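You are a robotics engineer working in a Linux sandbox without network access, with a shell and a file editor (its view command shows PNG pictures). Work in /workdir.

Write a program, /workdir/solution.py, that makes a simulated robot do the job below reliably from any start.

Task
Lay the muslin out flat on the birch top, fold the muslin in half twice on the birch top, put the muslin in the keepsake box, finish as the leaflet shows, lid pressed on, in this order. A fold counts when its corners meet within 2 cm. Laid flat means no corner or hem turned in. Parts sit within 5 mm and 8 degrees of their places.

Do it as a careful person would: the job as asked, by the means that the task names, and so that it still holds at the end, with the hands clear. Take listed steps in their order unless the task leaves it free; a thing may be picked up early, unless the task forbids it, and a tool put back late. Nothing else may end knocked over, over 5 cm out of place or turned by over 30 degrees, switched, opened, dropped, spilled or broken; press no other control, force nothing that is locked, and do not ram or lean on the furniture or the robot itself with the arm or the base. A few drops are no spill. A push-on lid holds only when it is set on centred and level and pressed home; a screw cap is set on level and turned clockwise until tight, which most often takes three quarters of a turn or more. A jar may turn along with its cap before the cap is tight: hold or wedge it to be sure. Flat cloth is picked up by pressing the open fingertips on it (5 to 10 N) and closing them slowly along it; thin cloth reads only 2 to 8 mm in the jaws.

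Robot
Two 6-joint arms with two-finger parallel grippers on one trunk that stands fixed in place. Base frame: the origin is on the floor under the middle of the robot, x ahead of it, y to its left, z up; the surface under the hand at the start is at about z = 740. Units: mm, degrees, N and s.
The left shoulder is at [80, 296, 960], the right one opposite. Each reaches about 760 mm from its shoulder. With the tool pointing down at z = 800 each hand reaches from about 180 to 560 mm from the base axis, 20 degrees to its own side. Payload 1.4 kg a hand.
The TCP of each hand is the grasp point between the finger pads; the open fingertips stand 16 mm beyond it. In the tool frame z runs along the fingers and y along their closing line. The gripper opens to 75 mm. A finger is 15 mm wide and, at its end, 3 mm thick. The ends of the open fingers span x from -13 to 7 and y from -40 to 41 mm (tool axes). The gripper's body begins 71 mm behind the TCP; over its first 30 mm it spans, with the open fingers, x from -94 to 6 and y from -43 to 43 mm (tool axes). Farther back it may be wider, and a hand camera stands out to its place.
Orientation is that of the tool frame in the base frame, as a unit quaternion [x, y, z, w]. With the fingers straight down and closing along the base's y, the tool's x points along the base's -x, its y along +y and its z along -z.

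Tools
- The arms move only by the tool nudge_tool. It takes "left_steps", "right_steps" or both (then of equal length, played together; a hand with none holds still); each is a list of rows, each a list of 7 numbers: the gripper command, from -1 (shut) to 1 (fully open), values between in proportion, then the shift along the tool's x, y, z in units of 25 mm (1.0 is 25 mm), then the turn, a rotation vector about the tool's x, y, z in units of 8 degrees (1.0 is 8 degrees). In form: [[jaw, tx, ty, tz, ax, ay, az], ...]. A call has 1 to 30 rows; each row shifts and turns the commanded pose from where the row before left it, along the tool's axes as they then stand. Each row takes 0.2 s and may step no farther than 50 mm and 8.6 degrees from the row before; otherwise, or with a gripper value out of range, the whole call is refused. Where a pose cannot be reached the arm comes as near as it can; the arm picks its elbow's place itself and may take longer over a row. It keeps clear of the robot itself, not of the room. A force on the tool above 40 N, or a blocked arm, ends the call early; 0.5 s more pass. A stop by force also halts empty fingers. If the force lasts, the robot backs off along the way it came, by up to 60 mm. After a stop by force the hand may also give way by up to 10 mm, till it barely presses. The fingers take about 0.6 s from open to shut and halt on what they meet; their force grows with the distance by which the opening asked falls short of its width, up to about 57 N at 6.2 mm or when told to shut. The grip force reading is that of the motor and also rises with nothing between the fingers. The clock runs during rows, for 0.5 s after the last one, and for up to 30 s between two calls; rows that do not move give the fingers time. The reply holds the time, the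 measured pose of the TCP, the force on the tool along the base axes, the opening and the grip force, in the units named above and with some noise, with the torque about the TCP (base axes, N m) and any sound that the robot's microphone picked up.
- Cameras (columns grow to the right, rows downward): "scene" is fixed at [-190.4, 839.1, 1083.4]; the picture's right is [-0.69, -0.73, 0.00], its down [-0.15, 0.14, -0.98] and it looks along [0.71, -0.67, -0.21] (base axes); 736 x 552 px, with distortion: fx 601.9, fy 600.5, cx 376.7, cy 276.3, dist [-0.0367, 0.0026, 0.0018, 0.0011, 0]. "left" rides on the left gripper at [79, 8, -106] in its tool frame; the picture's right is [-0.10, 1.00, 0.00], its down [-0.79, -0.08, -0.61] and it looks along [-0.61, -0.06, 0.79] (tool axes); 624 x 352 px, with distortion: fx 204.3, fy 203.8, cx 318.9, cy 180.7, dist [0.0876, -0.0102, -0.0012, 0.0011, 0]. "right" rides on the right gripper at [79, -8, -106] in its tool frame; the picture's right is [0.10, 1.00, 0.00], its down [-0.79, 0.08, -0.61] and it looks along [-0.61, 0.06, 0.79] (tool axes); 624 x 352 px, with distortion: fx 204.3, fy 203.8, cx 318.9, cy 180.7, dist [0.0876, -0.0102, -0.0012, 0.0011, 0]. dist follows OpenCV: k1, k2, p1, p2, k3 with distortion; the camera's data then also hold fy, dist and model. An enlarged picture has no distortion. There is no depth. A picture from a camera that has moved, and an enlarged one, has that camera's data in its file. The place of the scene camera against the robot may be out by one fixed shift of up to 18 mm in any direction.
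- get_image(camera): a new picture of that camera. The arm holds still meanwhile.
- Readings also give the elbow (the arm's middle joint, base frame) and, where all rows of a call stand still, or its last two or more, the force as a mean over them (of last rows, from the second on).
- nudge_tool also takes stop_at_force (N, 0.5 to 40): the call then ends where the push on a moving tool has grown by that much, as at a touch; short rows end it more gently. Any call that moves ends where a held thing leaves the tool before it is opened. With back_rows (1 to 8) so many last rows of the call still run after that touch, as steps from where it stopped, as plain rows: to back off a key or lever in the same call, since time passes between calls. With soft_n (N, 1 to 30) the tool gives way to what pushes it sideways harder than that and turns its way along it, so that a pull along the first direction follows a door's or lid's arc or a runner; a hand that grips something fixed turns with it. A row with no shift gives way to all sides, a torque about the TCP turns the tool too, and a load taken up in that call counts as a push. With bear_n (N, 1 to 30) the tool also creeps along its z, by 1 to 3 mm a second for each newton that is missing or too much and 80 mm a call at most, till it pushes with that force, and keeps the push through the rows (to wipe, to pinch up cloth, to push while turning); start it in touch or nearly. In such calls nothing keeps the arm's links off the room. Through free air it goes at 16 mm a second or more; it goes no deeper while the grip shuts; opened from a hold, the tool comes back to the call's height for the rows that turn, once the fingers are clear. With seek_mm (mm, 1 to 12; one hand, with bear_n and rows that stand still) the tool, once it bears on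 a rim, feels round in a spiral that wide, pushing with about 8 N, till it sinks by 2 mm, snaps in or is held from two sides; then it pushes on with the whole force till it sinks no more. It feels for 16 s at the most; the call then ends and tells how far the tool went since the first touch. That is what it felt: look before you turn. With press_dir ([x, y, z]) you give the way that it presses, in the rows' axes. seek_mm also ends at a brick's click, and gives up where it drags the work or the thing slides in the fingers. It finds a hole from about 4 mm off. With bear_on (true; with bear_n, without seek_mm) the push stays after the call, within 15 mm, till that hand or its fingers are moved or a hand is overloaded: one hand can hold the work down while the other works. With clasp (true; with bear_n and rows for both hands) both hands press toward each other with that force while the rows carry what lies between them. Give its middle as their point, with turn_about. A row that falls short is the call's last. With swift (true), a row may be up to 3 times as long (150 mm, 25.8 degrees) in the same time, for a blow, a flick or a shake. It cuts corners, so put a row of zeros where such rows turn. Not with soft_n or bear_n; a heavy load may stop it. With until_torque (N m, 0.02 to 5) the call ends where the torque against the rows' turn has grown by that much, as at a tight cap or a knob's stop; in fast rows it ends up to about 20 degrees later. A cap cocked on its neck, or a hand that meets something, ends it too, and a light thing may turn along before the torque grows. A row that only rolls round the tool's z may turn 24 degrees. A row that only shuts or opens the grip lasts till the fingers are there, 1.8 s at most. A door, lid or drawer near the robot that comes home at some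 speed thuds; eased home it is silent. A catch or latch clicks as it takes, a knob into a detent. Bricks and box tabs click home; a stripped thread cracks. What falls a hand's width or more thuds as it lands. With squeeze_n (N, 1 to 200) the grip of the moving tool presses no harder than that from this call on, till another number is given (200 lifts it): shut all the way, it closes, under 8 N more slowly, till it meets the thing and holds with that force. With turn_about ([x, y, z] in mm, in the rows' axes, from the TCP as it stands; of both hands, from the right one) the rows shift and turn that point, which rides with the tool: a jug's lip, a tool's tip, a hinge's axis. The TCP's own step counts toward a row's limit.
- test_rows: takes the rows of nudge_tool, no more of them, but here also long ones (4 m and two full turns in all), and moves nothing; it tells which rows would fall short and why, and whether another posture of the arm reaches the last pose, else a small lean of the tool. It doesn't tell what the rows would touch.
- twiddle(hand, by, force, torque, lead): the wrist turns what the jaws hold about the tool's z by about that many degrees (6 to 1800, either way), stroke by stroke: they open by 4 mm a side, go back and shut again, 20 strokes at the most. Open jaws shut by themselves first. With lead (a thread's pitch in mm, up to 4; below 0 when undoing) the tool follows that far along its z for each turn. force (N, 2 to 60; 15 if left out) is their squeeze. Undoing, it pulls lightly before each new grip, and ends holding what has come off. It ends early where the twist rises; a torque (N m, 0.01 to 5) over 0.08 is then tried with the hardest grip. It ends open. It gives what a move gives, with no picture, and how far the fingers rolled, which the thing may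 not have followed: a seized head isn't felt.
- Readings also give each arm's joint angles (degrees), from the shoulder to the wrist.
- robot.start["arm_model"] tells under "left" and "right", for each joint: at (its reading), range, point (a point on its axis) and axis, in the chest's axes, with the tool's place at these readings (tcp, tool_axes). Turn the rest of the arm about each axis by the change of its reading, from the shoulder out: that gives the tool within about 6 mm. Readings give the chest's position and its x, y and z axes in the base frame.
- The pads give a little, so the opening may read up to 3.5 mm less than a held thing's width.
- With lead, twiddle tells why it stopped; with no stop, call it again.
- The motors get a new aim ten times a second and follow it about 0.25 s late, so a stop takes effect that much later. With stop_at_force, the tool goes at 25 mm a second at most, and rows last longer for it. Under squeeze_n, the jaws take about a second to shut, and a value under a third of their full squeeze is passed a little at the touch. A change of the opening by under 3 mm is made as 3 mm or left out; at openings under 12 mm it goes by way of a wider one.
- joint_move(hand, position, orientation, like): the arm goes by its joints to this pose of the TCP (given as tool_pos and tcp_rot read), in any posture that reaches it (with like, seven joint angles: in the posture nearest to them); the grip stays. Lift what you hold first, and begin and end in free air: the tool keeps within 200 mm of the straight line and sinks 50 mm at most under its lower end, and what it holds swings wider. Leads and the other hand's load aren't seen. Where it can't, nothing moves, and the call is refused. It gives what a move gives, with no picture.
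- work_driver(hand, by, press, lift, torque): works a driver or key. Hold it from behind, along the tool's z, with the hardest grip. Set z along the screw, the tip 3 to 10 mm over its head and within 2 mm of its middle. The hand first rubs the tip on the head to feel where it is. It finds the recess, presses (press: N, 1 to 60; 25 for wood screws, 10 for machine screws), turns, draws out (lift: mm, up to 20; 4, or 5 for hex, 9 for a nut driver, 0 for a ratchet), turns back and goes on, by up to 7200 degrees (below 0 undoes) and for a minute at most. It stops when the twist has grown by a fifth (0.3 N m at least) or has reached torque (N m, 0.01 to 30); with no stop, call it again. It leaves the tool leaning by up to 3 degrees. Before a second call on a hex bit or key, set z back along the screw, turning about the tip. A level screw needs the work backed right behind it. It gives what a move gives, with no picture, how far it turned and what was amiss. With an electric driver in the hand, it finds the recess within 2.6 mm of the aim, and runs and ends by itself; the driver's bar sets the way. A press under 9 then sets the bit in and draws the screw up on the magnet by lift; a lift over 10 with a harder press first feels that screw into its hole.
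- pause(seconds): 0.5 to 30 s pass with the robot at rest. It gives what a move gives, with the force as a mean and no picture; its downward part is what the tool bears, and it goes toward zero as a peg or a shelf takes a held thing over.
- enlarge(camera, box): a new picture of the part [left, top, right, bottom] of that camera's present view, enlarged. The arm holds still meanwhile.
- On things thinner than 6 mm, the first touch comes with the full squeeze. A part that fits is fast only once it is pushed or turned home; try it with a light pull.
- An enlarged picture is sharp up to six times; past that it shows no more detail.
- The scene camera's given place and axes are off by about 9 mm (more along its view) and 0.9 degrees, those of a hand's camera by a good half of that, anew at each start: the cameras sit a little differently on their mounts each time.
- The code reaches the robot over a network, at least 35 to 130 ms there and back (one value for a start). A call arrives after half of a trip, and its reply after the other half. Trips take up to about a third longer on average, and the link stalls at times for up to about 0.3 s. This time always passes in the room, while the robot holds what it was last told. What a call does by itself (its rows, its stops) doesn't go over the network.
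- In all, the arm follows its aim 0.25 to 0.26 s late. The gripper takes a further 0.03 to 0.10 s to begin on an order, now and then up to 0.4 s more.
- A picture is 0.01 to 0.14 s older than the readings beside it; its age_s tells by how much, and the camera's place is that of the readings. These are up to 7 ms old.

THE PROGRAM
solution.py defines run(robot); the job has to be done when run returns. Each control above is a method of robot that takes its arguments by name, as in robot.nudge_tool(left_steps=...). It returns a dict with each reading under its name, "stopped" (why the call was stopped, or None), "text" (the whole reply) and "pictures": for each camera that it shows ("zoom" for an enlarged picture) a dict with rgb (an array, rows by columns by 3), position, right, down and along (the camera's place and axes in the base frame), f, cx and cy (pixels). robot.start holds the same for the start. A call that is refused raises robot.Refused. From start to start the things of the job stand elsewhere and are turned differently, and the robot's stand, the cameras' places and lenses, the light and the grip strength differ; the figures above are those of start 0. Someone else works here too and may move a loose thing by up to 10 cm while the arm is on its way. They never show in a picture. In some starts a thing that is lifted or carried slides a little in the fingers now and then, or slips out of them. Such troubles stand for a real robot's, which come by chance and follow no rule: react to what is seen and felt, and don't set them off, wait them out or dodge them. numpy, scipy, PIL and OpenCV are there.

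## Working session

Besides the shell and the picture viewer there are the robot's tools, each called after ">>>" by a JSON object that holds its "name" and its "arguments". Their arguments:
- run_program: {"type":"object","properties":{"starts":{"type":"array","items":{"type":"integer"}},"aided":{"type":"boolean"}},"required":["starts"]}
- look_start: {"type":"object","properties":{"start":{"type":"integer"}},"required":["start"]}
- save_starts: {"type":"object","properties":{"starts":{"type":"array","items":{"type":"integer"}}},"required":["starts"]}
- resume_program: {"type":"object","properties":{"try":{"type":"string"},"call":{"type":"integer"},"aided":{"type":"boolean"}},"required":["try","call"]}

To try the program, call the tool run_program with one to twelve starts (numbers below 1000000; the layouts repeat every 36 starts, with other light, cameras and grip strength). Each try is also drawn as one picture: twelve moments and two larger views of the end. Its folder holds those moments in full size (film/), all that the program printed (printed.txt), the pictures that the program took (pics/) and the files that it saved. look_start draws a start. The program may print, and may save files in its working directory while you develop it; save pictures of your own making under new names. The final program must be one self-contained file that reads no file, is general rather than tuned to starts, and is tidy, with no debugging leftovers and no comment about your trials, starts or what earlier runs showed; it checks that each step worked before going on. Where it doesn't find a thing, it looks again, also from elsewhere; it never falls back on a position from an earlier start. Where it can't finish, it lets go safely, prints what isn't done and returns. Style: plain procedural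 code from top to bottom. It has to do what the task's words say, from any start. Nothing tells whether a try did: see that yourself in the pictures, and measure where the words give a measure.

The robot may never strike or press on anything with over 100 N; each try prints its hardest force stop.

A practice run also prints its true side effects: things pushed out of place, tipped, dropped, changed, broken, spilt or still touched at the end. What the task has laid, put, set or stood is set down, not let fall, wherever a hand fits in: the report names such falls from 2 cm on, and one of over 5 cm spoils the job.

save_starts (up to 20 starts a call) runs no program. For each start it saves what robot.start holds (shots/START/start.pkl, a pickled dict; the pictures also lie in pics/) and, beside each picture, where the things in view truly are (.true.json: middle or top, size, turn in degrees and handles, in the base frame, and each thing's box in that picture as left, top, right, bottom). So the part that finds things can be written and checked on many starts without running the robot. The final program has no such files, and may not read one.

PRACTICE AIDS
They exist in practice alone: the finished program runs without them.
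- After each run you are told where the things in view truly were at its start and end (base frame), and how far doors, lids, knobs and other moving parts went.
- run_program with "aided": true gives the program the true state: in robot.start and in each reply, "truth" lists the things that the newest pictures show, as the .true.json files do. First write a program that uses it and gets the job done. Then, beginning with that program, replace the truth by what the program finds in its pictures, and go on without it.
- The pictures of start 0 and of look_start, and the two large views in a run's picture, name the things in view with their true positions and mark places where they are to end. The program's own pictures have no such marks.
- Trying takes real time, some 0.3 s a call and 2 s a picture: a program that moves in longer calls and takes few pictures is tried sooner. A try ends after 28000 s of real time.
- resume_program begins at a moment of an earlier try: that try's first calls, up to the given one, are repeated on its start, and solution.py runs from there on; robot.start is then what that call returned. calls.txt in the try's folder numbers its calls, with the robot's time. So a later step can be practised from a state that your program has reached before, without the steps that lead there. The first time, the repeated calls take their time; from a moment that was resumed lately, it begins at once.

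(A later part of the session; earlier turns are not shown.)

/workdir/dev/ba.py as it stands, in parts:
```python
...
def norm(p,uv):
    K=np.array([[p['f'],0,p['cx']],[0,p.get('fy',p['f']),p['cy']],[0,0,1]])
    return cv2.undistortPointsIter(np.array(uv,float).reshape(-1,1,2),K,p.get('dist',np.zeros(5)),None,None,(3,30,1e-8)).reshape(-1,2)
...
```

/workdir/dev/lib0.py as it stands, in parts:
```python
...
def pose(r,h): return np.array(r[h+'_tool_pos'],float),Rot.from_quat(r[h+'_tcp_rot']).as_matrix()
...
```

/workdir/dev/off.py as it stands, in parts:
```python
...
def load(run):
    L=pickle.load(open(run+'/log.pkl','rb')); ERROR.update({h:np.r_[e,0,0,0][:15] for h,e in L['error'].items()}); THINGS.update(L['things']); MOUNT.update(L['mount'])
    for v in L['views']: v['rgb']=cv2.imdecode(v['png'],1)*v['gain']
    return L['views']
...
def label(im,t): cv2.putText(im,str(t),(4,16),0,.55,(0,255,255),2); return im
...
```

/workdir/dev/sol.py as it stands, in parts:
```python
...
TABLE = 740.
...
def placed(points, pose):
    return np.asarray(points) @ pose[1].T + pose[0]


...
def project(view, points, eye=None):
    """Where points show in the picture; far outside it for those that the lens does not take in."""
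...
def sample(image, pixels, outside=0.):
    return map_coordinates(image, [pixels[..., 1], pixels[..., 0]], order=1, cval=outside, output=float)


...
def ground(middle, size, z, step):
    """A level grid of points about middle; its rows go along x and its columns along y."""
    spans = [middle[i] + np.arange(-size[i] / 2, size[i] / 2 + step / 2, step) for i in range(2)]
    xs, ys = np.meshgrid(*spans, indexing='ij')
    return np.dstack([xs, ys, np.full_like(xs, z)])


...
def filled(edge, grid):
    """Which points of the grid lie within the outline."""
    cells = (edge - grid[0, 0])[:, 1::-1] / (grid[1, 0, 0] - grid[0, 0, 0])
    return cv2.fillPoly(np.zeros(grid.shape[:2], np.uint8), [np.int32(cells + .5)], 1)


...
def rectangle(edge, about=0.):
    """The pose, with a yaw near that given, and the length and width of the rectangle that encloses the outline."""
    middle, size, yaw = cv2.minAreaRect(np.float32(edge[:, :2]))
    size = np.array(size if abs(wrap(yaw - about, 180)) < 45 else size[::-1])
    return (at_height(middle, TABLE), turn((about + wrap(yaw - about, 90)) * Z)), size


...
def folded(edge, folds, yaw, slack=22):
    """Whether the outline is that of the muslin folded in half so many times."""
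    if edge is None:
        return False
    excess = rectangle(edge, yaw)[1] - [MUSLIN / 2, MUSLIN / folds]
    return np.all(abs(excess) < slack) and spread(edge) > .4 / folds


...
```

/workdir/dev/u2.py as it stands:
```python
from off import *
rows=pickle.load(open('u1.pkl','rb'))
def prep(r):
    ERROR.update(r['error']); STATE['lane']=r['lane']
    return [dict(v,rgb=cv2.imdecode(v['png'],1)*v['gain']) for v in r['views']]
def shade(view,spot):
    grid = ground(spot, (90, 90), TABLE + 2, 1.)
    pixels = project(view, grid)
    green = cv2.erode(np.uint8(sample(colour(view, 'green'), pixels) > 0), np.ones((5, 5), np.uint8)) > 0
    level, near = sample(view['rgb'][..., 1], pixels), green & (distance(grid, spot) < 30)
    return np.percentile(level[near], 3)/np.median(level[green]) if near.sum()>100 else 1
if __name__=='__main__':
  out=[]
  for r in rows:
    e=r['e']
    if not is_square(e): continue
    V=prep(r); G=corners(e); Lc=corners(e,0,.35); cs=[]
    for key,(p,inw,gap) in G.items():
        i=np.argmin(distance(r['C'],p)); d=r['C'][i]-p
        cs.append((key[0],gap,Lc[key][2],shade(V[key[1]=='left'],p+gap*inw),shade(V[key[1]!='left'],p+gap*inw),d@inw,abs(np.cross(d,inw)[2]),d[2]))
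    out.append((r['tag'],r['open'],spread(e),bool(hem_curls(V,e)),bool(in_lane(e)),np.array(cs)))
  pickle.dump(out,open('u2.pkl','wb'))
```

```bash
cd /workdir/dev; cat > t100.py <<'E'
from u2 import *
T=[];out=[]
for r in rows:
    e=r['e']
    if not folded(e,1,0,20) or not .45<r['open']<.62: continue
    C=r['C']; pose,size=rectangle(e); loc=(C-pose[0])@pose[1]
    if not np.all(loc[:,0]>15): continue
    o=np.argsort(-loc[:,1]); err=[]
    for pr in (o[:2],o[2:]):
        a,b=pr[np.argsort(-loc[pr,2])]; err.append(loc[a]-loc[b])
    err=np.array(err); V=prep(r)
    print(r['tag'],'size',size,'top-bottom L',err[0],'R',err[1],'err',np.linalg.norm(err,axis=1),'open',r['open'],'top',r['top'])
    g=placed(ground((0,0),(170,300),3,.75),pose); ims=[]
    for v in V:
        u=project(v,g).astype(np.float32); l=np.log(cv2.remap(v['rgb'][...,1],u[...,0],u[...,1],cv2.INTER_CUBIC).clip(.01)+.05)
        l=l-np.median(l[40:-40,40:-40]); ims.append(np.uint8(np.clip(150+l*450,0,255))[::-1,::-1])
    im=cv2.cvtColor(np.hstack([ims[0][:,:200],ims[1][:,200:]]),cv2.COLOR_GRAY2BGR)
    T.append(label(im,r['tag']+' %d,%d | %d,%d'%(*err[0,:2],*err[1,:2])))
print(len(T))
while len(T)%4: T.append(T[0]*0)
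cv2.imwrite('a.png',np.vstack([np.hstack(T[i:i+4]) for i in range(0,len(T),4)]))
E
python3 t100.py
```

```text
125.0.5 size [136.7 282. ] top-bottom L [1. 1. 8.] R [ 0. -2.  4.] err [8.1 4.5] open 0.49 top 750.0
125.2.9 size [139.4 281.6] top-bottom L [5.  2.1 5. ] R [-6.9 -3.1  3. ] err [7.3 8.2] open 0.51 top 755.0
125.3.6 size [135.6 281.7] top-bottom L [1.9 5.  1. ] R [-1.1  5.   1. ] err [5.5 5.2] open 0.51 top 751.0
125.5.15 size [139.1 279.6] top-bottom L [-6.1  2.8  0. ] R [-0.9 -3.   4. ] err [6.7 5.1] open 0.5 top 752.0
125.6.7 size [139.  279.5] top-bottom L [-1.  1.  2.] R [6.  2.9 3. ] err [2.4 7.3] open 0.52 top 758.0
125.8.7 size [138.  277.5] top-bottom L [0. 0. 1.] R [-6.  4.  4.] err [1.  8.2] open 0.5 top 753.0
125.15.9 size [138.  277.5] top-bottom L [2. 9. 1.] R [5. 0. 3.] err [9.3 5.8] open 0.51 top 757.0
125.33.13 size [138.2 288.9] top-bottom L [ -3.9 -10.    7. ] R [12.8 24.1  7. ] err [12.8 28.2] open 0.5 top 754.0
125.33.14 size [138.2 288.9] top-bottom L [ -3.9 -10.    7. ] R [12.8 24.1  7. ] err [12.8 28.2] open 0.5 top 754.0
125.33.15 size [131.3 289.4] top-bottom L [ -4.6 -15.1  27. ] R [ -4.2 -32.1   3. ] err [31.3 32.5] open 0.47 top 768.0
125.33.21 size [139.2 281.9] top-bottom L [25.1 -3.6  7. ] R [26.1 -8.6  6. ] err [26.3 28.2] open 0.5 top 756.0
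125.35.5 size [138. 279.] top-bottom L [-2. -2.  2.] R [ 4. -3.  4.] err [3.5 6.4] open 0.52 top 749.0
126.0.5 size [136.7 281.8] top-bottom L [ 2. -0.  3.] R [-9.   2.1  7. ] err [ 3.6 11.6] open 0.5 top 763.0
126.1.8 size [138.9 280.2] top-bottom L [ 8.8 -4.4 12. ] R [ 5.  -1.2  2. ] err [15.5  5.5] open 0.5 top 761.0
126.2.5 size [138.  277.5] top-bottom L [2. 1. 2.] R [-3. -3.  2.] err [3.  4.7] open 0.5 top 751.0
126.5.6 size [137.9 278.5] top-bottom L [ 6.1 -2.9  2. ] R [-0.9 -4.   8. ] err [7. 9.] open 0.5 top 752.0
126.6.24 size [145.9 291. ] top-bottom L [ -2.1 -16.    7. ] R [-20.1 -19.9   9. ] err [17.6 29.7] open 0.53 top 754.0
126.6.25 size [145.9 291. ] top-bottom L [ -2.1 -16.    7. ] R [-20.1 -19.9   9. ] err [17.6 29.7] open 0.53 top 754.0
126.8.13 size [138. 279.] top-bottom L [2. 4. 2.] R [-6. -1.  2.] err [4.9 6.4] open 0.51 top 756.0
126.10.7 size [138. 279.] top-bottom L [2. 2. 1.] R [-4.  7.  2.] err [3.  8.3] open 0.5 top 751.0
126.10.19 size [138. 279.] top-bottom L [-1.  0. 17.] R [1. 1. 0.] err [17.   1.4] open 0.51 top 758.0
126.15.10 size [138.4 278.9] top-bottom L [1.9 3.  9. ] R [5.  1.1 0. ] err [9.7 5.1] open 0.51 top 752.0
126.21.8 size [140.4 280.6] top-bottom L [ 1.9 -7.  12. ] R [ 4.1  3.9 11. ] err [14.  12.4] open 0.5 top 753.0
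126.35.5 size [138.  280.5] top-bottom L [ 3. -2.  1.] R [ 0. -6.  5.] err [3.7 7.8] open 0.52 top 750.0
127.4.8 size [147.3 284.9] top-bottom L [-1.9 11.   1. ] R [-29.1  -8.6  11. ] err [11.2 32.3] open 0.52 top 754.0
127.7.4 size [138.  277.5] top-bottom L [2. 3. 2.] R [ 1. -1.  5.] err [4.1 5.2] open 0.51 top 751.0
127.9.4 size [137.2 279.4] top-bottom L [-1.  2. 11.] R [-2.  3.  1.] err [11.2  3.7] open 0.52 top 754.0
127.11.6 size [138.6 281.4] top-bottom L [-1.9  5.   0. ] R [3.  1.9 0. ] err [5.4 3.6] open 0.51 top 751.0
127.12.7 size [136.5 283.5] top-bottom L [-21.  17.   9.] R [  4. -13.   2.] err [28.5 13.7] open 0.52 top 755.0
127.17.6 size [138.  280.3] top-bottom L [ 3. -1.  3.] R [ 0. -9.  5.] err [ 4.4 10.3] open 0.51 top 752.0
127.24.4 size [140.1 280.2] top-bottom L [ 5.1 -4.9  8. ] R [ 3.  0. 14.] err [10.7 14.3] open 0.52 top 756.0
127.30.15 size [137.8 278.5] top-bottom L [-6.  -0.9  1. ] R [-5.   3.1  1. ] err [6.2 5.9] open 0.51 top 753.0
127.33.13 size [137.6 278.7] top-bottom L [24.  -0.4  3. ] R [-3.   0.1  2. ] err [24.2  3.6] open 0.5 top 762.0
127.34.7 size [138. 279.] top-bottom L [1. 0. 2.] R [-2.  0.  0.] err [2.2 2. ] open 0.52 top 752.0
34
```

View /workdir/dev/a.png

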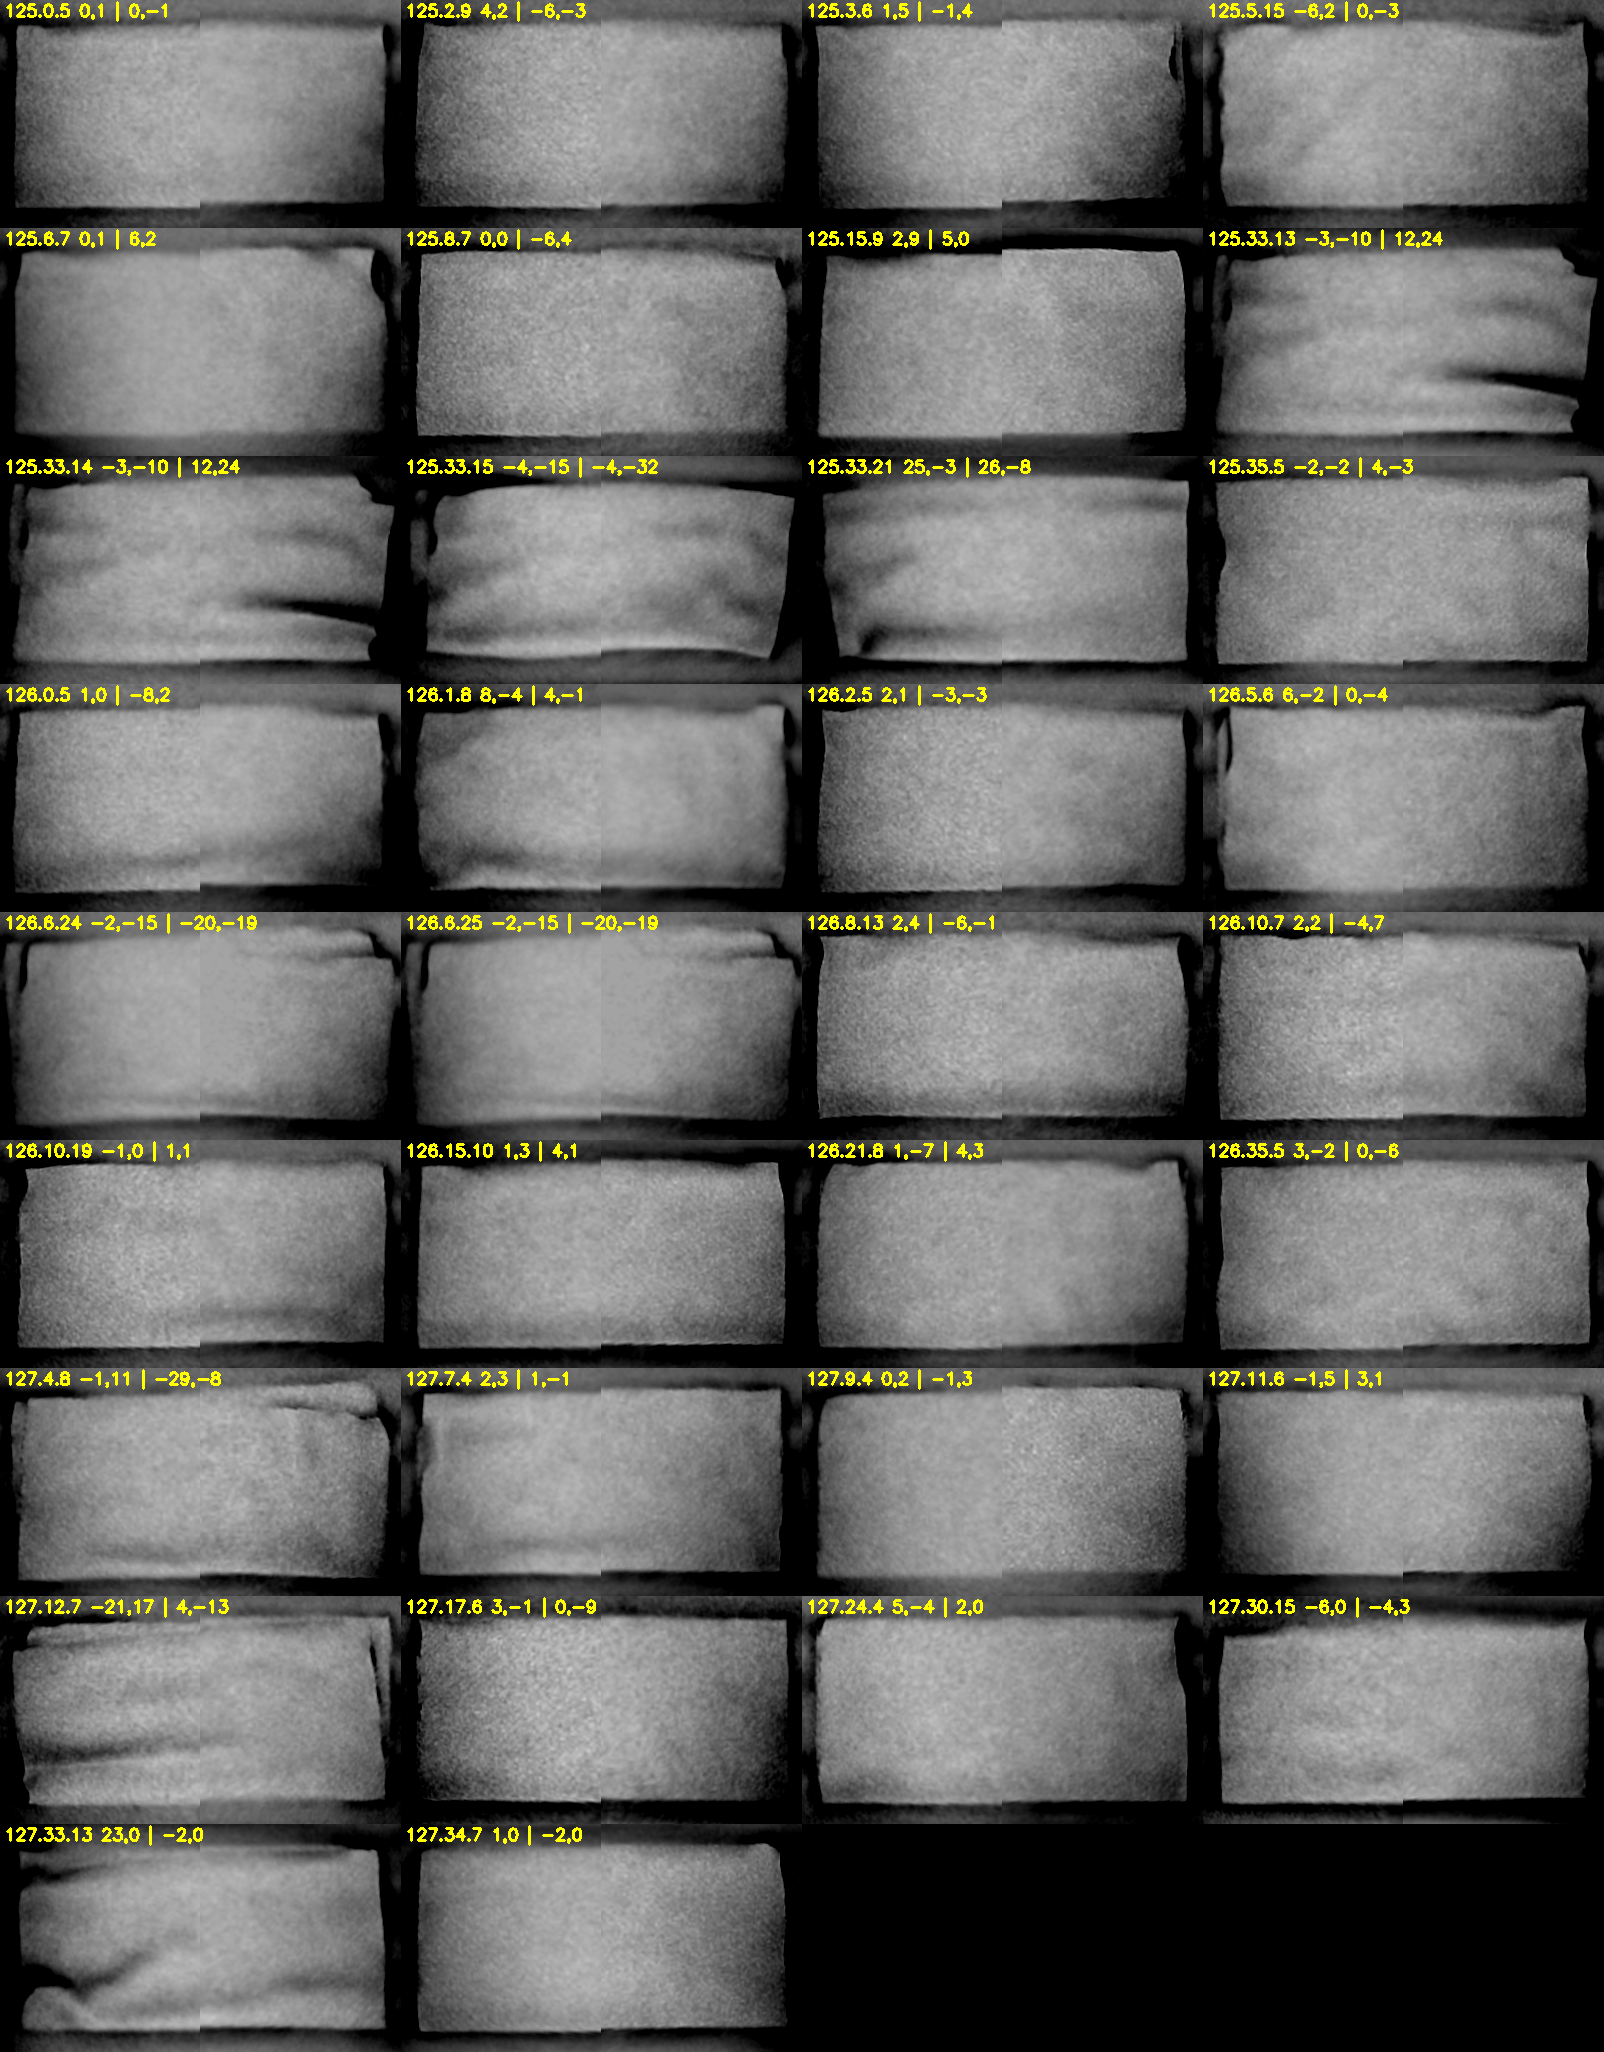

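```bash
cd /workdir/dev; cat > t101.py <<'E'
from u2 import *
def cr(views, edge, inset, sig, thr):
    grid = ground(edge.mean(0), (340, 340), TABLE + 5, 1.)
    inner = cv2.distanceTransform(filled(edge, grid), cv2.DIST_L2, 5) > inset
    levels = [np.log(sample(view['rgb'][..., 1], project(view, grid)) + .05) for view in views]
    slopes = [np.hypot(*np.gradient(cv2.GaussianBlur(level, (0, 0), sig))) for level in levels]
    return np.sum(inner & (np.max(slopes, 0) > thr))
res=[]
for r in rows:
    e=r['e']
    if not folded(e,1,0,20) or not .45<r['open']<.62: continue
    C=r['C']; pose,size=rectangle(e); loc=(C-pose[0])@pose[1]
    if not np.all(loc[:,0]>15): continue
    o=np.argsort(-loc[:,1]); err=[]
    for pr in (o[:2],o[2:]):
        a,b=pr[np.argsort(-loc[pr,2])]; err.append(loc[a]-loc[b])
    err=np.array(err); V=prep(r)
    res.append((np.linalg.norm(err[:,:2],axis=1).max(),r['tag'],size,[int(cr(V,e,*p)) for p in ((12,1.5,.017),(14,1.5,.017),(12,2,.012),(15,2,.012),(15,2.5,.01),(18,2.5,.008))]))
for x in sorted(res): print('%.0f'%x[0],*x[1:])
E
python3 t101.py
```

```text
1 126.10.19 [138. 279.] [0, 0, 6, 6, 7, 243]
2 125.0.5 [136.7 282. ] [0, 0, 8, 0, 1, 26]
2 127.34.7 [138. 279.] [0, 0, 0, 0, 0, 4]
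4 127.9.4 [137.2 279.4] [0, 0, 0, 0, 0, 5]
4 127.7.4 [138.  277.5] [28, 2, 63, 0, 0, 91]
4 126.2.5 [138.  277.5] [0, 0, 0, 0, 0, 10]
5 125.35.5 [138. 279.] [0, 0, 0, 0, 0, 68]
5 126.15.10 [138.4 278.9] [7, 0, 36, 0, 0, 53]
5 127.11.6 [138.6 281.4] [0, 0, 1, 0, 0, 48]
5 125.3.6 [135.6 281.7] [25, 0, 61, 5, 17, 50]
6 126.35.5 [138.  280.5] [0, 0, 0, 0, 0, 15]
6 126.8.13 [138. 279.] [2, 1, 114, 73, 192, 704]
6 127.30.15 [137.8 278.5] [124, 51, 219, 41, 50, 13]
7 126.5.6 [137.9 278.5] [19, 0, 61, 0, 6, 16]
7 125.6.7 [139.  279.5] [30, 2, 59, 6, 24, 4]
7 125.5.15 [139.1 279.6] [23, 0, 57, 0, 0, 37]
7 127.24.4 [140.1 280.2] [1, 0, 33, 3, 14, 101]
7 125.8.7 [138.  277.5] [14, 0, 44, 0, 0, 36]
7 126.21.8 [140.4 280.6] [0, 0, 0, 0, 0, 0]
8 125.2.9 [139.4 281.6] [0, 0, 1, 0, 4, 76]
8 126.10.7 [138. 279.] [35, 11, 109, 12, 27, 34]
9 127.17.6 [138.  280.3] [3, 2, 25, 11, 38, 277]
9 125.15.9 [138.  277.5] [0, 0, 24, 0, 0, 0]
9 126.0.5 [136.7 281.8] [0, 0, 59, 33, 98, 551]
10 126.1.8 [138.9 280.2] [34, 32, 434, 318, 487, 868]
24 127.33.13 [137.6 278.7] [1595, 1447, 2805, 2386, 3000, 3707]
27 127.12.7 [136.5 283.5] [958, 888, 2100, 1893, 2390, 3248]
27 125.33.14 [138.2 288.9] [1333, 1249, 2018, 1844, 2265, 3020]
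27 125.33.13 [138.2 288.9] [1282, 1201, 1972, 1794, 2169, 2968]
28 125.33.21 [139.2 281.9] [307, 202, 1143, 882, 1429, 2296]
28 126.6.24 [145.9 291. ] [212, 128, 340, 167, 227, 244]
28 126.6.25 [145.9 291. ] [227, 141, 366, 189, 237, 249]
30 127.4.8 [147.3 284.9] [283, 232, 505, 333, 390, 554]
32 125.33.15 [131.3 289.4] [489, 338, 1079, 702, 1012, 1672]
```

```bash
cd /workdir/dev; cat > t102.py <<'E'
import pickle,numpy as np
np.set_printoptions(precision=0,suppress=True,linewidth=220)
O=pickle.load(open('u2.pkl','rb'))
last=None
for tag,op,sp,curl,inl,cs in O:
    k=tag.rsplit('.',1)
    if int(k[1])>16: continue
    if k[0]!=last: print('--',k[0]); last=k[0]
    if sp>.94: print('  %2s open %.2f spr %.3f %s %s'%(k[1],op,sp,'CURL' if curl else '    ','' if inl else 'OUT'),'g',cs[:,1],'l',cs[:,2],'in',cs[:,5],'z',cs[:,7])
E
python3 t102.py | head -230
```

```text
-- 125.0
   2 open 0.92 spr 0.962 CURL  g [-3.  1.  4.  1.] l [-6. -1. -3.  5.] in [-6. -1.  1.  2.] z [ 6. 13.  1.  3.]
   3 open 0.96 spr 0.989       g [8. 2. 2. 1.] l [ 5. -0.  0. -2.] in [ 8.  2. -3.  2.] z [16.  6.  3.  4.]
   4 open 0.99 spr 1.003       g [ 3.  2. -0.  2.] l [ 1.  0. -1.  4.] in [-0.  1. -5.  3.] z [10.  4.  3.  4.]
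-- 125.1
   3 open 0.94 spr 0.958       g [11.  8.  3. 36.] l [ 3.  6.  0. -2.] in [21.  7.  1. 48.] z [15.  1.  6.  0.]
   4 open 0.95 spr 0.978       g [ 7.  3.  3. 34.] l [ 6.  3.  2. -4.] in [ 7.  2. -0. 43.] z [9. 1. 6. 1.]
   9 open 0.92 spr 0.956 CURL  g [-6. 19. 12. 12.] l [-7. 15. -1.  3.] in [-6. 22.  8. 39.] z [9. 1. 1. 1.]
  15 open 0.94 spr 0.965       g [ 0.  9.  6. 16.] l [3. 3. 4. 1.] in [ 0.  8.  5. 23.] z [ 9.  4. 12.  9.]
  16 open 0.94 spr 0.975 CURL  g [ 2. 20.  5. 11.] l [-3. 10.  4.  4.] in [ 1. 24.  2.  6.] z [12.  7.  1.  1.]
-- 125.2
   2 open 0.96 spr 0.976       g [17. 10.  5.  7.] l [6. 5. 0. 7.] in [22.  6.  0.  3.] z [1. 2. 3. 1.]
   3 open 0.97 spr 0.987       g [19.  4.  3.  7.] l [ 9.  5. -1.  6.] in [30.  1. -1.  2.] z [1. 1. 3. 1.]
   4 open 0.97 spr 0.984       g [20.  4.  8. 11.] l [7. 3. 3. 7.] in [31.  1.  6.  5.] z [1. 1. 4. 3.]
   5 open 0.97 spr 0.995       g [ 3.  7. 18.  6.] l [2. 3. 6. 6.] in [-1.  6. 30.  6.] z [ 1. 13. 19. 12.]
   6 open 0.98 spr 1.007       g [ 1.  7. 18.  5.] l [-0.  7.  7.  5.] in [-1.  2. 31.  3.] z [ 1. 11. 19. 12.]
   7 open 0.99 spr 0.998       g [12. 12.  2.  2.] l [ 0.  6. -0.  2.] in [12.  7.  1. -2.] z [ 1.  1. 10.  1.]
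   8 open 0.99 spr 1.010       g [5. 3. 1. 3.] l [ 4.  3. -1.  2.] in [ 4.  0. -2. -0.] z [ 1.  1. 10.  1.]
-- 125.3
   4 open 0.96 spr 0.971       g [ 6. 10.  3.  6.] l [2. 4. 1. 1.] in [ 4.  4. -3. -0.] z [8. 1. 2. 1.]
   5 open 0.97 spr 0.977       g [4. 4. 2. 5.] l [ 4.  3.  0. -1.] in [ 3.  2. -5. -0.] z [2. 1. 2. 1.]
-- 125.5
  11 open 0.93 spr 0.962 CURL  g [15.  4.  3. 11.] l [ 7. -2. -0.  9.] in [18. -1.  6. 14.] z [20. 16.  1. 17.]
  12 open 0.95 spr 0.979 CURL  g [ 5. -0.  3. 12.] l [ 3. -4.  1.  7.] in [ 2. -5.  3. 14.] z [ 5. 12.  1. 17.]
  13 open 0.97 spr 0.990       g [5. 5. 8. 1.] l [2. 1. 4. 1.] in [ 0. -0.  3. -0.] z [12.  1.  1.  1.]
  14 open 0.96 spr 0.978       g [5. 5. 6. 4.] l [ 4.  2.  6. -1.] in [ 3. -2.  1. -1.] z [11.  1.  1.  3.]
-- 125.6
   3 open 0.97 spr 1.002       g [5. 0. 4. 4.] l [6. 1. 1. 1.] in [ 2. -1.  2.  7.] z [11.  4.  9. 17.]
   4 open 0.97 spr 1.000       g [ 8. -0.  5.  4.] l [10.  1.  2.  2.] in [ 8. -1.  2.  7.] z [10.  4.  9. 17.]
   5 open 0.96 spr 0.985 CURL  g [4. 2. 5. 2.] l [ 2. -1.  7.  4.] in [3. 0. 1. 1.] z [1. 1. 1. 4.]
   6 open 0.97 spr 1.000       g [ 7. -0.  5.  2.] l [ 6. -2.  7.  2.] in [ 5. -1.  1.  1.] z [1. 1. 1. 4.]
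-- 125.8
   2 open 0.94 spr 0.961       g [3. 9. 6. 8.] l [-6.  6.  1.  8.] in [-2.  4.  1.  4.] z [1. 1. 1. 1.]
   3 open 0.96 spr 0.976       g [ 2. 11.  6.  6.] l [-5.  8.  1.  6.] in [-1.  8.  1.  2.] z [ 1. 10.  1.  1.]
   4 open 0.96 spr 0.995       g [ 7. 11.  3.  5.] l [ 4.  8. -2.  6.] in [ 5. 12.  1.  4.] z [16. 13. 12.  8.]
   5 open 0.96 spr 0.985       g [4. 9. 2. 5.] l [ 3.  4. -2.  5.] in [4. 8. 0. 4.] z [11. 13. 12.  7.]
   6 open 0.98 spr 0.998       g [3. 1. 3. 6.] l [1. 2. 2. 7.] in [-1. -2.  0.  3.] z [1. 1. 1. 2.]
-- 125.10
   6 open 0.93 spr 0.950       g [13. -1.  5.  4.] l [ 3. -1. -5.  1.] in [11. -1.  4. -1.] z [4. 2. 7. 1.]
   7 open 0.97 spr 0.990       g [13.  4.  2.  4.] l [11.  4. -3.  3.] in [14.  1.  0. -2.] z [8. 1. 7. 1.]
   8 open 0.96 spr 0.980 CURL  g [-1.  3. 15.  3.] l [-4.  1. 15.  4.] in [-3.  0. 13.  5.] z [ 6. 14.  9.  9.]
   9 open 0.98 spr 0.996       g [17.  4. -2.  2.] l [ 6.  4. -6. -0.] in [15.  0. -3. -1.] z [2. 1. 7. 1.]
  10 open 0.98 spr 0.999       g [19.  3.  0.  3.] l [14.  4. -1.  2.] in [18. -1. -3. -2.] z [1. 1. 7. 1.]
  11 open 0.95 spr 0.968 CURL  g [ 1.  1. 16.  2.] l [-1.  1. 16.  2.] in [-1.  1. 16.  4.] z [14. 13. 14.  9.]
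  12 open 0.98 spr 0.999       g [16.  2.  1.  1.] l [ 7.  1. -2. -1.] in [15. -1. -1. -2.] z [1. 1. 1. 2.]
  13 open 0.98 spr 0.997       g [20.  1.  3.  3.] l [13.  2.  1.  2.] in [19. -2. -2. -1.] z [1. 1. 1. 2.]
  14 open 0.96 spr 0.980 CURL  g [ 5.  5. 17.  1.] l [-1.  1. 14.  0.] in [ 3.  6. 17.  2.] z [14. 13. 15.  9.]
  15 open 0.95 spr 0.966 CURL  g [ 5.  3. 18.  2.] l [-1.  0. 13.  2.] in [ 5.  4. 18.  1.] z [11. 13. 16.  8.]
  16 open 0.98 spr 0.993       g [17.  3.  3.  3.] l [ 5.  3.  2. -2.] in [16.  0.  2.  1.] z [1. 1. 5. 1.]
-- 125.15
   4 open 0.94 spr 0.946       g [19.  2.  6.  5.] l [1. 3. 1. 3.] in [24. -0.  0.  1.] z [1. 1. 1. 5.]
   5 open 0.97 spr 0.990       g [ 8.  4. 13.  4.] l [6. 4. 2. 0.] in [ 9.  1. 16.  1.] z [13.  1. 22. 12.]
   6 open 0.97 spr 0.982       g [ 8.  3. 13.  5.] l [6. 3. 2. 3.] in [ 9.  1. 14. -1.] z [12.  1. 22. 12.]
   7 open 0.95 spr 0.974 CURL  g [10.  8.  3.  4.] l [6. 5. 3. 4.] in [10.  5.  1. -0.] z [2. 1. 1. 6.]
   8 open 0.98 spr 0.994 CURL  g [8. 6. 3. 3.] l [6. 1. 3. 4.] in [ 8.  2. -2. -2.] z [1. 1. 1. 6.]
-- 125.21
-- 125.33
   7 open 0.97 spr 0.997       g [9. 5. 4. 1.] l [5. 5. 2. 1.] in [ 7.  5.  2. -2.] z [ 9.  1. 11.  4.]
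   8 open 0.97 spr 0.990       g [11.  8.  3.  1.] l [6. 6. 2. 1.] in [10.  8.  0. -2.] z [ 8.  1. 11.  4.]
   9 open 0.97 spr 1.003       g [7. 7. 2. 3.] l [5. 8. 1. 3.] in [ 6.  7. -1. -0.] z [ 9.  1. 11.  2.]
  10 open 0.97 spr 0.997       g [10.  5.  2.  3.] l [9. 6. 1. 4.] in [10.  4. -3.  0.] z [10.  1. 11.  2.]
  11 open 0.97 spr 1.003       g [6. 4. 2. 5.] l [5. 6. 3. 2.] in [ 3.  5. -0.  2.] z [ 7.  1. 11.  2.]
  12 open 0.97 spr 0.997       g [7. 6. 2. 5.] l [7. 8. 4. 5.] in [ 6.  6. -2.  2.] z [ 1.  1. 11.  2.]
-- 125.35
   3 open 0.98 spr 0.991       g [ 4. 12.  2.  0.] l [ 4. 12.  2. -1.] in [ 2. 17. -1. -1.] z [ 1. 15.  1.  4.]
   4 open 0.99 spr 1.005       g [ 1.  6.  2. -1.] l [ 3.  7.  2. -1.] in [-2.  2. -2. -3.] z [ 1. 10.  1.  4.]
-- 126.0
   3 open 0.97 spr 0.992       g [ 9. 10.  3.  7.] l [2. 8. 4. 3.] in [ 9. 10.  1.  7.] z [16. 10.  4.  1.]
   4 open 0.98 spr 1.004       g [4. 4. 5. 5.] l [3. 4. 4. 2.] in [3. 3. 2. 4.] z [10.  4.  4.  1.]
-- 126.1
   6 open 0.93 spr 0.966       g [13. 23.  5. -0.] l [ 6.  1. -2. -0.] in [14. 50.  4.  6.] z [13. 19. 11.  4.]
   7 open 0.96 spr 0.991       g [7. 5. 7. 1.] l [ 4.  5. -0. -0.] in [ 8.  6.  5. -1.] z [12. 17. 11.  1.]
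-- 126.2
   4 open 0.98 spr 0.988       g [4. 1. 3. 2.] l [-0.  2. -1.  2.] in [ 3. -3. -2. -2.] z [4. 2. 2. 1.]
-- 126.3
   3 open 0.97 spr 0.973       g [ 8.  7. 29.  8.] l [5. 6. 7. 5.] in [ 6.  5. 28.  2.] z [1. 9. 1. 1.]
   5 open 0.97 spr 0.994       g [ 3.  7. 12.  9.] l [ 3. -0.  4.  6.] in [ 3.  6. 13.  4.] z [ 1. 13.  9.  1.]
   6 open 1.00 spr 1.001       g [ 4.  4. 14.  5.] l [3. 6. 7. 3.] in [ 3.  2. 15. -2.] z [1. 8. 8. 1.]
   8 open 0.97 spr 0.998       g [ 7.  5. 11.  7.] l [4. 3. 8. 3.] in [ 3.  3. 10.  1.] z [ 2. 14.  9.  1.]
   9 open 0.97 spr 0.993       g [ 6.  5. 17.  7.] l [ 4.  1. 13.  3.] in [ 4.  4. 13. -0.] z [ 1. 14.  5.  1.]
  11 open 0.95 spr 0.971 CURL  g [ 1.  2. 17.  7.] l [2. 2. 8. 2.] in [-2.  4. 16.  1.] z [ 3. 14. 10.  1.]
  12 open 0.96 spr 0.973 CURL  g [ 1.  2. 18.  6.] l [ 2.  1. 15.  3.] in [-2.  4. 14. -1.] z [ 3. 14.  8.  1.]
  15 open 0.94 spr 0.965 CURL  g [ 2.  5. 22.  1.] l [ 2.  2. 16. -0.] in [-0.  6. 19.  9.] z [12. 13.  9.  1.]
-- 126.5
   4 open 0.95 spr 0.976       g [ 9.  9. -3.  0.] l [ 6.  2. -4. -6.] in [ 7.  5. -4.  0.] z [ 1. 12.  6.  6.]
   5 open 0.96 spr 0.981       g [ 5.  6. -1. -0.] l [ 2.  4. -4. -5.] in [ 2.  3. -5. -2.] z [ 1. 10.  6.  5.]
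-- 126.6
   4 open 0.93 spr 0.959       g [15.  3.  4. 11.] l [13. -9.  2.  7.] in [17.  2. -1. 14.] z [1. 1. 1. 1.]
   5 open 0.96 spr 0.991       g [11.  6.  9.  0.] l [ 9.  3. 11. -2.] in [10. 14. 11.  2.] z [ 2. 14. 12. 17.]
   6 open 0.96 spr 0.978       g [ 7.  7. 13.  3.] l [ 5.  3. 12. -1.] in [ 6. 14. 13.  5.] z [ 1. 14. 13. 17.]
   7 open 0.95 spr 0.986       g [6. 5. 4. 7.] l [3. 1. 2. 4.] in [9. 3. 3. 9.] z [3. 1. 8. 1.]
   8 open 0.97 spr 1.004       g [4. 5. 4. 9.] l [2. 2. 4. 6.] in [3. 3. 2. 6.] z [3. 1. 8. 1.]
   9 open 0.95 spr 0.975 CURL  g [ 4.  6.  4. -1.] l [ 2.  1.  5. -2.] in [-2. 15.  2.  0.] z [14.  8.  4.  9.]
  10 open 0.98 spr 1.000       g [11.  1.  4.  7.] l [10.  2. -0.  5.] in [11. -2.  0.  5.] z [8. 1. 3. 1.]
  11 open 0.98 spr 1.006       g [11.  1.  4.  7.] l [11.  1.  0.  5.] in [16. -2. -1.  3.] z [1. 1. 3. 1.]
  12 open 0.95 spr 0.984 CURL  g [ 0.  4.  9. -2.] l [-3.  1. 10. -2.] in [-2. 15. 13. -2.] z [10.  7. 12.  8.]
  14 open 0.93 spr 0.951 CURL  g [ 3. -4.  4.  6.] l [ 4. -5.  0.  3.] in [ 7. -7.  0. 12.] z [9. 1. 4. 1.]
  15 open 0.96 spr 0.988 CURL  g [ 3.  3.  6. -0.] l [ 5.  2.  5. -3.] in [ 1. 13. 10. -1.] z [ 1.  7. 13. 10.]
  16 open 0.95 spr 0.973 CURL  g [ 1. -3.  0.  8.] l [ 4.  2. -0.  4.] in [ 5. -5. -1.  9.] z [ 7.  1. 10.  1.]
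-- 126.8
   2 open 0.96 spr 0.976       g [0. 6. 5. 8.] l [-1.  6.  1.  6.] in [-1.  1.  1.  5.] z [6. 7. 1. 1.]
   3 open 0.96 spr 0.975       g [-0.  6.  6.  7.] l [-1.  6.  1.  6.] in [-0.  1.  1.  3.] z [6. 7. 1. 1.]
   4 open 0.92 spr 0.945       g [4. 2. 5. 7.] l [-1.  3.  1.  5.] in [ 3. -1.  1.  5.] z [5. 7. 1. 1.]
   5 open 0.93 spr 0.950       g [5. 3. 7. 6.] l [0. 4. 2. 5.] in [4. 0. 2. 3.] z [5. 7. 1. 2.]
   6 open 0.96 spr 0.978       g [ 2.  5. 10.  9.] l [-0.  3.  4.  2.] in [1. 3. 5. 3.] z [6. 8. 4. 4.]
   8 open 0.96 spr 0.985 CURL  g [6. 2. 5. 7.] l [3. 3. 3. 1.] in [ 4. -2.  1.  3.] z [14.  3.  1.  4.]
   9 open 0.97 spr 0.989       g [8. 3. 5. 5.] l [8. 5. 4. 3.] in [ 8. -2. -0.  1.] z [13.  3.  1.  4.]
  11 open 0.96 spr 0.983 CURL  g [ 6. -1.  5.  6.] l [ 2. -0.  0.  3.] in [ 8. -3.  2.  2.] z [14.  3.  2.  4.]
  12 open 0.98 spr 0.998       g [ 7. -1.  5.  6.] l [5. 0. 2. 5.] in [ 4. -3.  1.  1.] z [3. 3. 2. 4.]
-- 126.10
   5 open 0.96 spr 0.975       g [9. 2. 3. 5.] l [-1.  2.  1.  4.] in [11. -1. -0.  3.] z [26.  4.  2.  1.]
   6 open 0.97 spr 0.986       g [4. 1. 2. 6.] l [2. 3. 0. 4.] in [ 2. -2. -3.  3.] z [12.  5.  2.  1.]
  12 open 0.96 spr 0.978       g [ 3. 13.  8. -0.] l [ 3. 11.  6.  3.] in [ 1. 21.  4. -2.] z [ 4. 13.  1.  5.]
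  13 open 0.97 spr 0.992       g [ 1.  7. 14. -1.] l [ 3.  8. 11.  3.] in [ 0.  7. 21. -5.] z [ 4. 15.  1.  4.]
  15 open 0.96 spr 0.986       g [ 3.  7. 17.  2.] l [ 3.  1. 10.  4.] in [ 1. 12. 27. -2.] z [ 4. 10.  1.  3.]
  16 open 0.98 spr 1.000       g [ 0.  8. 16.  0.] l [ 3.  9. 12.  3.] in [-1.  7. 22. -5.] z [ 4. 11.  1.  1.]
-- 126.15
   2 open 0.98 spr 0.997       g [ 3.  7. 13.  5.] l [ 1.  5. -0. -0.] in [ 2.  4. 11.  2.] z [ 1. 14. 24. 11.]
   3 open 0.98 spr 1.000       g [2. 8. 5. 6.] l [ 3.  8. -0.  1.] in [2. 5. 2. 2.] z [ 1. 11. 14. 12.]
   4 open 0.98 spr 1.004       g [6. 1. 0. 6.] l [ 2.  1. -0.  4.] in [ 8. -2. -2.  1.] z [5. 3. 4. 1.]
   5 open 0.99 spr 1.006       g [8. 1. 2. 6.] l [5. 3. 1. 7.] in [ 7. -3. -3. -0.] z [10.  1.  3.  1.]
   6 open 0.96 spr 0.993 CURL  g [5. 7. 6. 3.] l [3. 2. 4. 3.] in [ 5.  8.  1. -1.] z [ 1. 13.  1.  6.]
   7 open 1.00 spr 1.012       g [2. 9. 8. 1.] l [3. 7. 3. 0.] in [ 2.  6.  4. -4.] z [ 1. 12.  1.  6.]
   8 open 0.97 spr 0.996       g [10.  1.  2.  6.] l [5. 1. 0. 4.] in [11. -3.  1.  2.] z [14.  1.  7.  1.]
   9 open 0.99 spr 1.001       g [5. 1. 3. 7.] l [5. 1. 1. 7.] in [ 6. -2. -1.  1.] z [9. 1. 7. 1.]
-- 126.21
   4 open 0.98 spr 1.005       g [ 9.  3.  5. 11.] l [6. 2. 4. 9.] in [ 9. -0.  3.  5.] z [1. 2. 2. 1.]
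   5 open 0.98 spr 0.998       g [12.  2.  5. 13.] l [11.  2.  5. 13.] in [11.  0.  0.  9.] z [1. 2. 2. 1.]
   6 open 0.99 spr 1.011       g [ 3.  9. 14.  2.] l [ 2.  4. 15.  0.] in [ 3.  8. 16. -0.] z [ 8. 15. 16.  8.]
   7 open 1.00 spr 1.018       g [3. 8. 7. 2.] l [2. 8. 8. 2.] in [ 3.  6.  6. -2.] z [ 8.  9. 12.  8.]
-- 126.33
  14 open 0.94 spr 0.969       g [-4.  4. 15.  7.] l [ 4.  4. 15.  5.] in [-5.  2. 27.  3.] z [7. 2. 1. 1.]
  15 open 0.94 spr 0.969       g [-4.  4. 16.  7.] l [ 3.  4. 13.  5.] in [-5.  2. 27.  3.] z [7. 2. 1. 1.]
  16 open 0.92 spr 0.959       g [ 0. 12. 15.  5.] l [ 3.  9. 18.  5.] in [-0. 14. 26. -0.] z [1. 1. 1. 1.]
-- 126.35
   3 open 0.94 spr 0.965       g [-5.  8.  2.  2.] l [-6.  1. -1.  2.] in [-7.  7.  1.  1.] z [ 2. 13.  8.  5.]
   4 open 0.96 spr 0.991       g [-2.  5.  3.  1.] l [-4.  6. -1.  1.] in [-5.  3.  2. -1.] z [ 2. 12.  9.  5.]
-- 127.3
   3 open 0.94 spr 0.945       g [-2.  7.  3.  9.] l [-1.  8. -0.  6.] in [ 9.  6. -2.  4.] z [1. 2. 1. 1.]
   4 open 0.94 spr 0.952 CURL  g [3. 5. 8. 7.] l [2. 2. 4. 8.] in [ 4.  8. 12.  1.] z [14. 14. 11.  1.]
-- 127.4
   4 open 0.97 spr 1.005       g [ 6.  7. 11.  5.] l [4. 4. 8. 3.] in [ 5.  6. 12.  3.] z [5. 2. 9. 4.]
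   5 open 0.97 spr 1.000       g [ 6.  5. 13.  3.] l [ 4.  5. 10.  3.] in [ 4.  5. 12.  0.] z [3. 1. 9. 4.]
   6 open 0.98 spr 1.007       g [8. 2. 5. 6.] l [9. 4. 6. 4.] in [ 5. -0.  2.  7.] z [10.  5.  1. 11.]
   7 open 1.00 spr 1.013       g [3. 2. 4. 5.] l [5. 5. 6. 6.] in [ 1.  0. -0.  7.] z [ 1.  5.  1. 11.]
-- 127.6
   2 open 0.95 spr 0.970       g [9. 9. 3. 9.] l [ 5. -4.  4. 10.] in [ 9.  5. -2. 11.] z [ 6. 10.  1.  1.]
   3 open 0.98 spr 1.001       g [12.  4.  2.  9.] l [12. -1.  1. 11.] in [14.  2. -3. 14.] z [1. 5. 1. 1.]
   4 open 0.98 spr 1.002       g [9. 9. 9. 2.] l [-1.  9. 10.  2.] in [ 7. 12. 12.  2.] z [18. 10. 10.  7.]
   5 open 0.97 spr 0.989       g [ 5.  7. 10.  3.] l [ 6.  9. 10.  0.] in [ 5.  8. 10.  2.] z [12. 11. 10.  9.]
   6 open 0.95 spr 0.982       g [11.  1.  6.  6.] l [10.  1.  7.  6.] in [16.  0.  2.  5.] z [ 4. 15.  1.  1.]
   7 open 0.97 spr 0.992       g [12. -0.  6.  6.] l [12.  0.  6.  6.] in [18. -1.  1.  3.] z [ 1. 15.  1.  1.]
   9 open 0.95 spr 0.974 CURL  g [ 7.  8.  6. 11.] l [-0.  6.  6.  8.] in [ 8. 17.  1. 13.] z [8. 1. 1. 3.]
  10 open 0.96 spr 0.996       g [16.  8.  6. 11.] l [9. 7. 5. 8.] in [19. 14.  0. 12.] z [1. 1. 1. 3.]
  12 open 0.95 spr 0.979 CURL  g [6. 9. 4. 9.] l [2. 6. 3. 6.] in [ 7. 18. -2. 13.] z [8. 1. 1. 4.]
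  13 open 0.96 spr 0.987       g [19.  5.  5. 10.] l [11.  3.  3.  7.] in [22. 10.  0. 14.] z [1. 3. 1. 3.]
  15 open 0.94 spr 0.969 CURL  g [ 5. 12.  6.  9.] l [1. 3. 3. 4.] in [ 9. 20.  1. 18.] z [6. 2. 1. 0.]
  16 open 0.95 spr 0.986 CURL  g [ 4. 21.  6. 11.] l [ 0. 16.  3.  6.] in [ 7. 35.  1. 14.] z [6. 1. 1. 1.]
-- 127.7
   2 open 0.96 spr 0.980       g [ 8.  7.  1. -1.] l [ 1.  6. -1.  2.] in [ 6.  4. -2. -2.] z [1. 1. 2. 4.]
   3 open 0.97 spr 0.993       g [ 6.  3. -0. -1.] l [ 2.  3. -1.  1.] in [ 4.  1. -3. -1.] z [1. 2. 2. 4.]
-- 127.9
   2 open 0.97 spr 0.987       g [6. 5. 3. 4.] l [2. 4. 1. 4.] in [ 0. -2.  3.  5.] z [1. 1. 7. 4.]
   3 open 0.97 spr 0.993       g [9. 2. 3. 5.] l [8. 4. 1. 4.] in [ 6. -3.  1.  4.] z [3. 1. 7. 4.]
-- 127.11
   4 open 0.97 spr 0.992       g [-1. 10.  5.  2.] l [-0.  7.  4.  3.] in [-2. 10. -0. -1.] z [ 1. 12.  1.  1.]
   5 open 0.97 spr 0.996       g [-3.  4.  7.  3.] l [-1.  5.  4.  4.] in [-4.  3.  1. -1.] z [1. 6. 1. 1.]
-- 127.12
   3 open 0.92 spr 0.941       g [14. 15.  3. 35.] l [ 5. -2.  0. -1.] in [13. 21. -1. 63.] z [11.  2.  6.  6.]
   4 open 0.93 spr 0.961 CURL OUT g [ 5. 22. 10. 14.] l [-2.  0.  5.  5.] in [ 5. 56.  9. 15.] z [ 1.  2.  9. 16.]
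   5 open 0.95 spr 0.986 CURL OUT g [ 5. 18.  9.  9.] l [-0.  7.  9.  7.] in [ 5. 38.  7.  5.] z [ 1. 20. 14.  9.]
   6 open 0.98 spr 0.996       g [5. 4. 3. 4.] l [ 4.  3. -1.  0.] in [4. 1. 2. 0.] z [ 3.  1. 10.  1.]
-- 127.17
   4 open 0.94 spr 0.974 CURL  g [6. 7. 1. 2.] l [-0.  1. -1.  2.] in [ 4. 13. -4. -1.] z [18. 14.  2.  4.]
   5 open 0.97 spr 0.995       g [ 2.  8. -0.  5.] l [-0.  7. -1.  2.] in [ 1.  9. -6.  1.] z [ 1. 14.  2.  4.]
-- 127.24
   2 open 0.96 spr 0.984       g [12. 10.  9.  4.] l [ 5.  6.  7. -2.] in [11. 12. 12. -0.] z [13. 14. 10. 13.]
   3 open 0.99 spr 1.013       g [4. 8. 2. 6.] l [-0.  8.  4.  0.] in [ 4.  7. -0. -1.] z [ 8. 12.  8. 11.]
-- 127.30
   8 open 0.92 spr 0.953 CURL  g [ 6.  2.  1. 12.] l [ 4.  2. -1.  3.] in [ 9.  0.  1. 14.] z [17. 14.  9. 12.]
   9 open 0.96 spr 0.976       g [-0.  8.  8.  1.] l [2. 3. 3. 1.] in [-2. 10.  5.  7.] z [1. 2. 1. 1.]
  10 open 0.97 spr 0.992       g [ 1. 13. 11.  1.] l [ 2. 13.  5.  0.] in [-0. 13.  6. -4.] z [1. 1. 1. 1.]
  11 open 0.96 spr 0.969 CURL  g [ 3.  4. -0.  9.] l [ 3.  5.  2. 10.] in [ 9.  4. -1. 11.] z [15. 13. 10. 10.]
  12 open 0.96 spr 0.967 CURL  g [ 4.  4. -0. 10.] l [ 5.  4.  2. 10.] in [ 9.  3. -1. 10.] z [15. 13. 10.  9.]
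  13 open 0.96 spr 0.983       g [0. 8. 9. 3.] l [1. 1. 2. 2.] in [-3. 11.  5.  6.] z [1. 3. 1. 1.]
  14 open 0.97 spr 0.987       g [1. 8. 8. 3.] l [2. 6. 3. 2.] in [-3.  6.  3. -1.] z [1. 1. 1. 3.]
-- 127.33
   5 open 0.91 spr 0.948 CURL  g [ 5. 10.  3. 16.] l [ 0.  3. -2. 13.] in [13. 10. -2. 18.] z [14. 21.  1. 14.]
   6 open 0.93 spr 0.963 CURL  g [ 4.  7.  3. 18.] l [-1.  3. -3. 13.] in [10.  7. -2. 20.] z [14. 11.  1. 14.]
   7 open 0.96 spr 0.995       g [ 5. 11.  6.  4.] l [ 2. 10.  6. 18.] in [ 4. 12.  4.  4.] z [4. 3. 1. 8.]
   8 open 0.97 spr 1.001       g [ 4. 11.  5.  3.] l [ 2. 13.  6. 16.] in [ 3. 16.  3.  3.] z [4. 1. 1. 8.]
   9 open 0.95 spr 0.983 CURL  g [10.  7.  5. 12.] l [ 0.  3.  3. 14.] in [18.  4. -1. 16.] z [12. 16.  1.  8.]
  10 open 0.96 spr 0.993 CURL  g [ 8.  8.  4. 11.] l [ 5.  2.  3. 12.] in [11.  8. -2. 15.] z [12. 14.  1.  8.]
  11 open 0.98 spr 0.997       g [4. 6. 7. 6.] l [4. 9. 3. 2.] in [3. 9. 4. 2.] z [9. 1. 1. 1.]
  12 open 0.98 spr 1.004       g [4. 5. 7. 6.] l [4. 8. 6. 4.] in [3. 4. 3. 2.] z [9. 4. 1. 1.]
-- 127.34
   2 open 0.95 spr 0.962       g [-0. 17.  4. 10.] l [-1. 12. -0.  6.] in [-0. 11. -2.  4.] z [6. 2. 1. 1.]
   3 open 0.97 spr 0.995       g [ 9.  9. -1. 14.] l [4. 5. 2. 8.] in [ 9. 10. -6.  6.] z [14. 13.  1. 10.]
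   4 open 0.98 spr 1.001       g [ 6.  8. -0.  9.] l [ 6. 10.  1. 10.] in [ 6. 11. -6. -1.] z [ 5.  9.  1. 10.]
   5 open 0.98 spr 0.998       g [6. 7. 6. 3.] l [6. 3. 5. 5.] in [5. 4. 3. 0.] z [ 4. 16.  1.  1.]
   6 open 0.97 spr 0.989       g [5. 3. 6. 6.] l [8. 8. 5. 5.] in [4. 0. 3. 2.] z [4. 1. 1. 1.]
```

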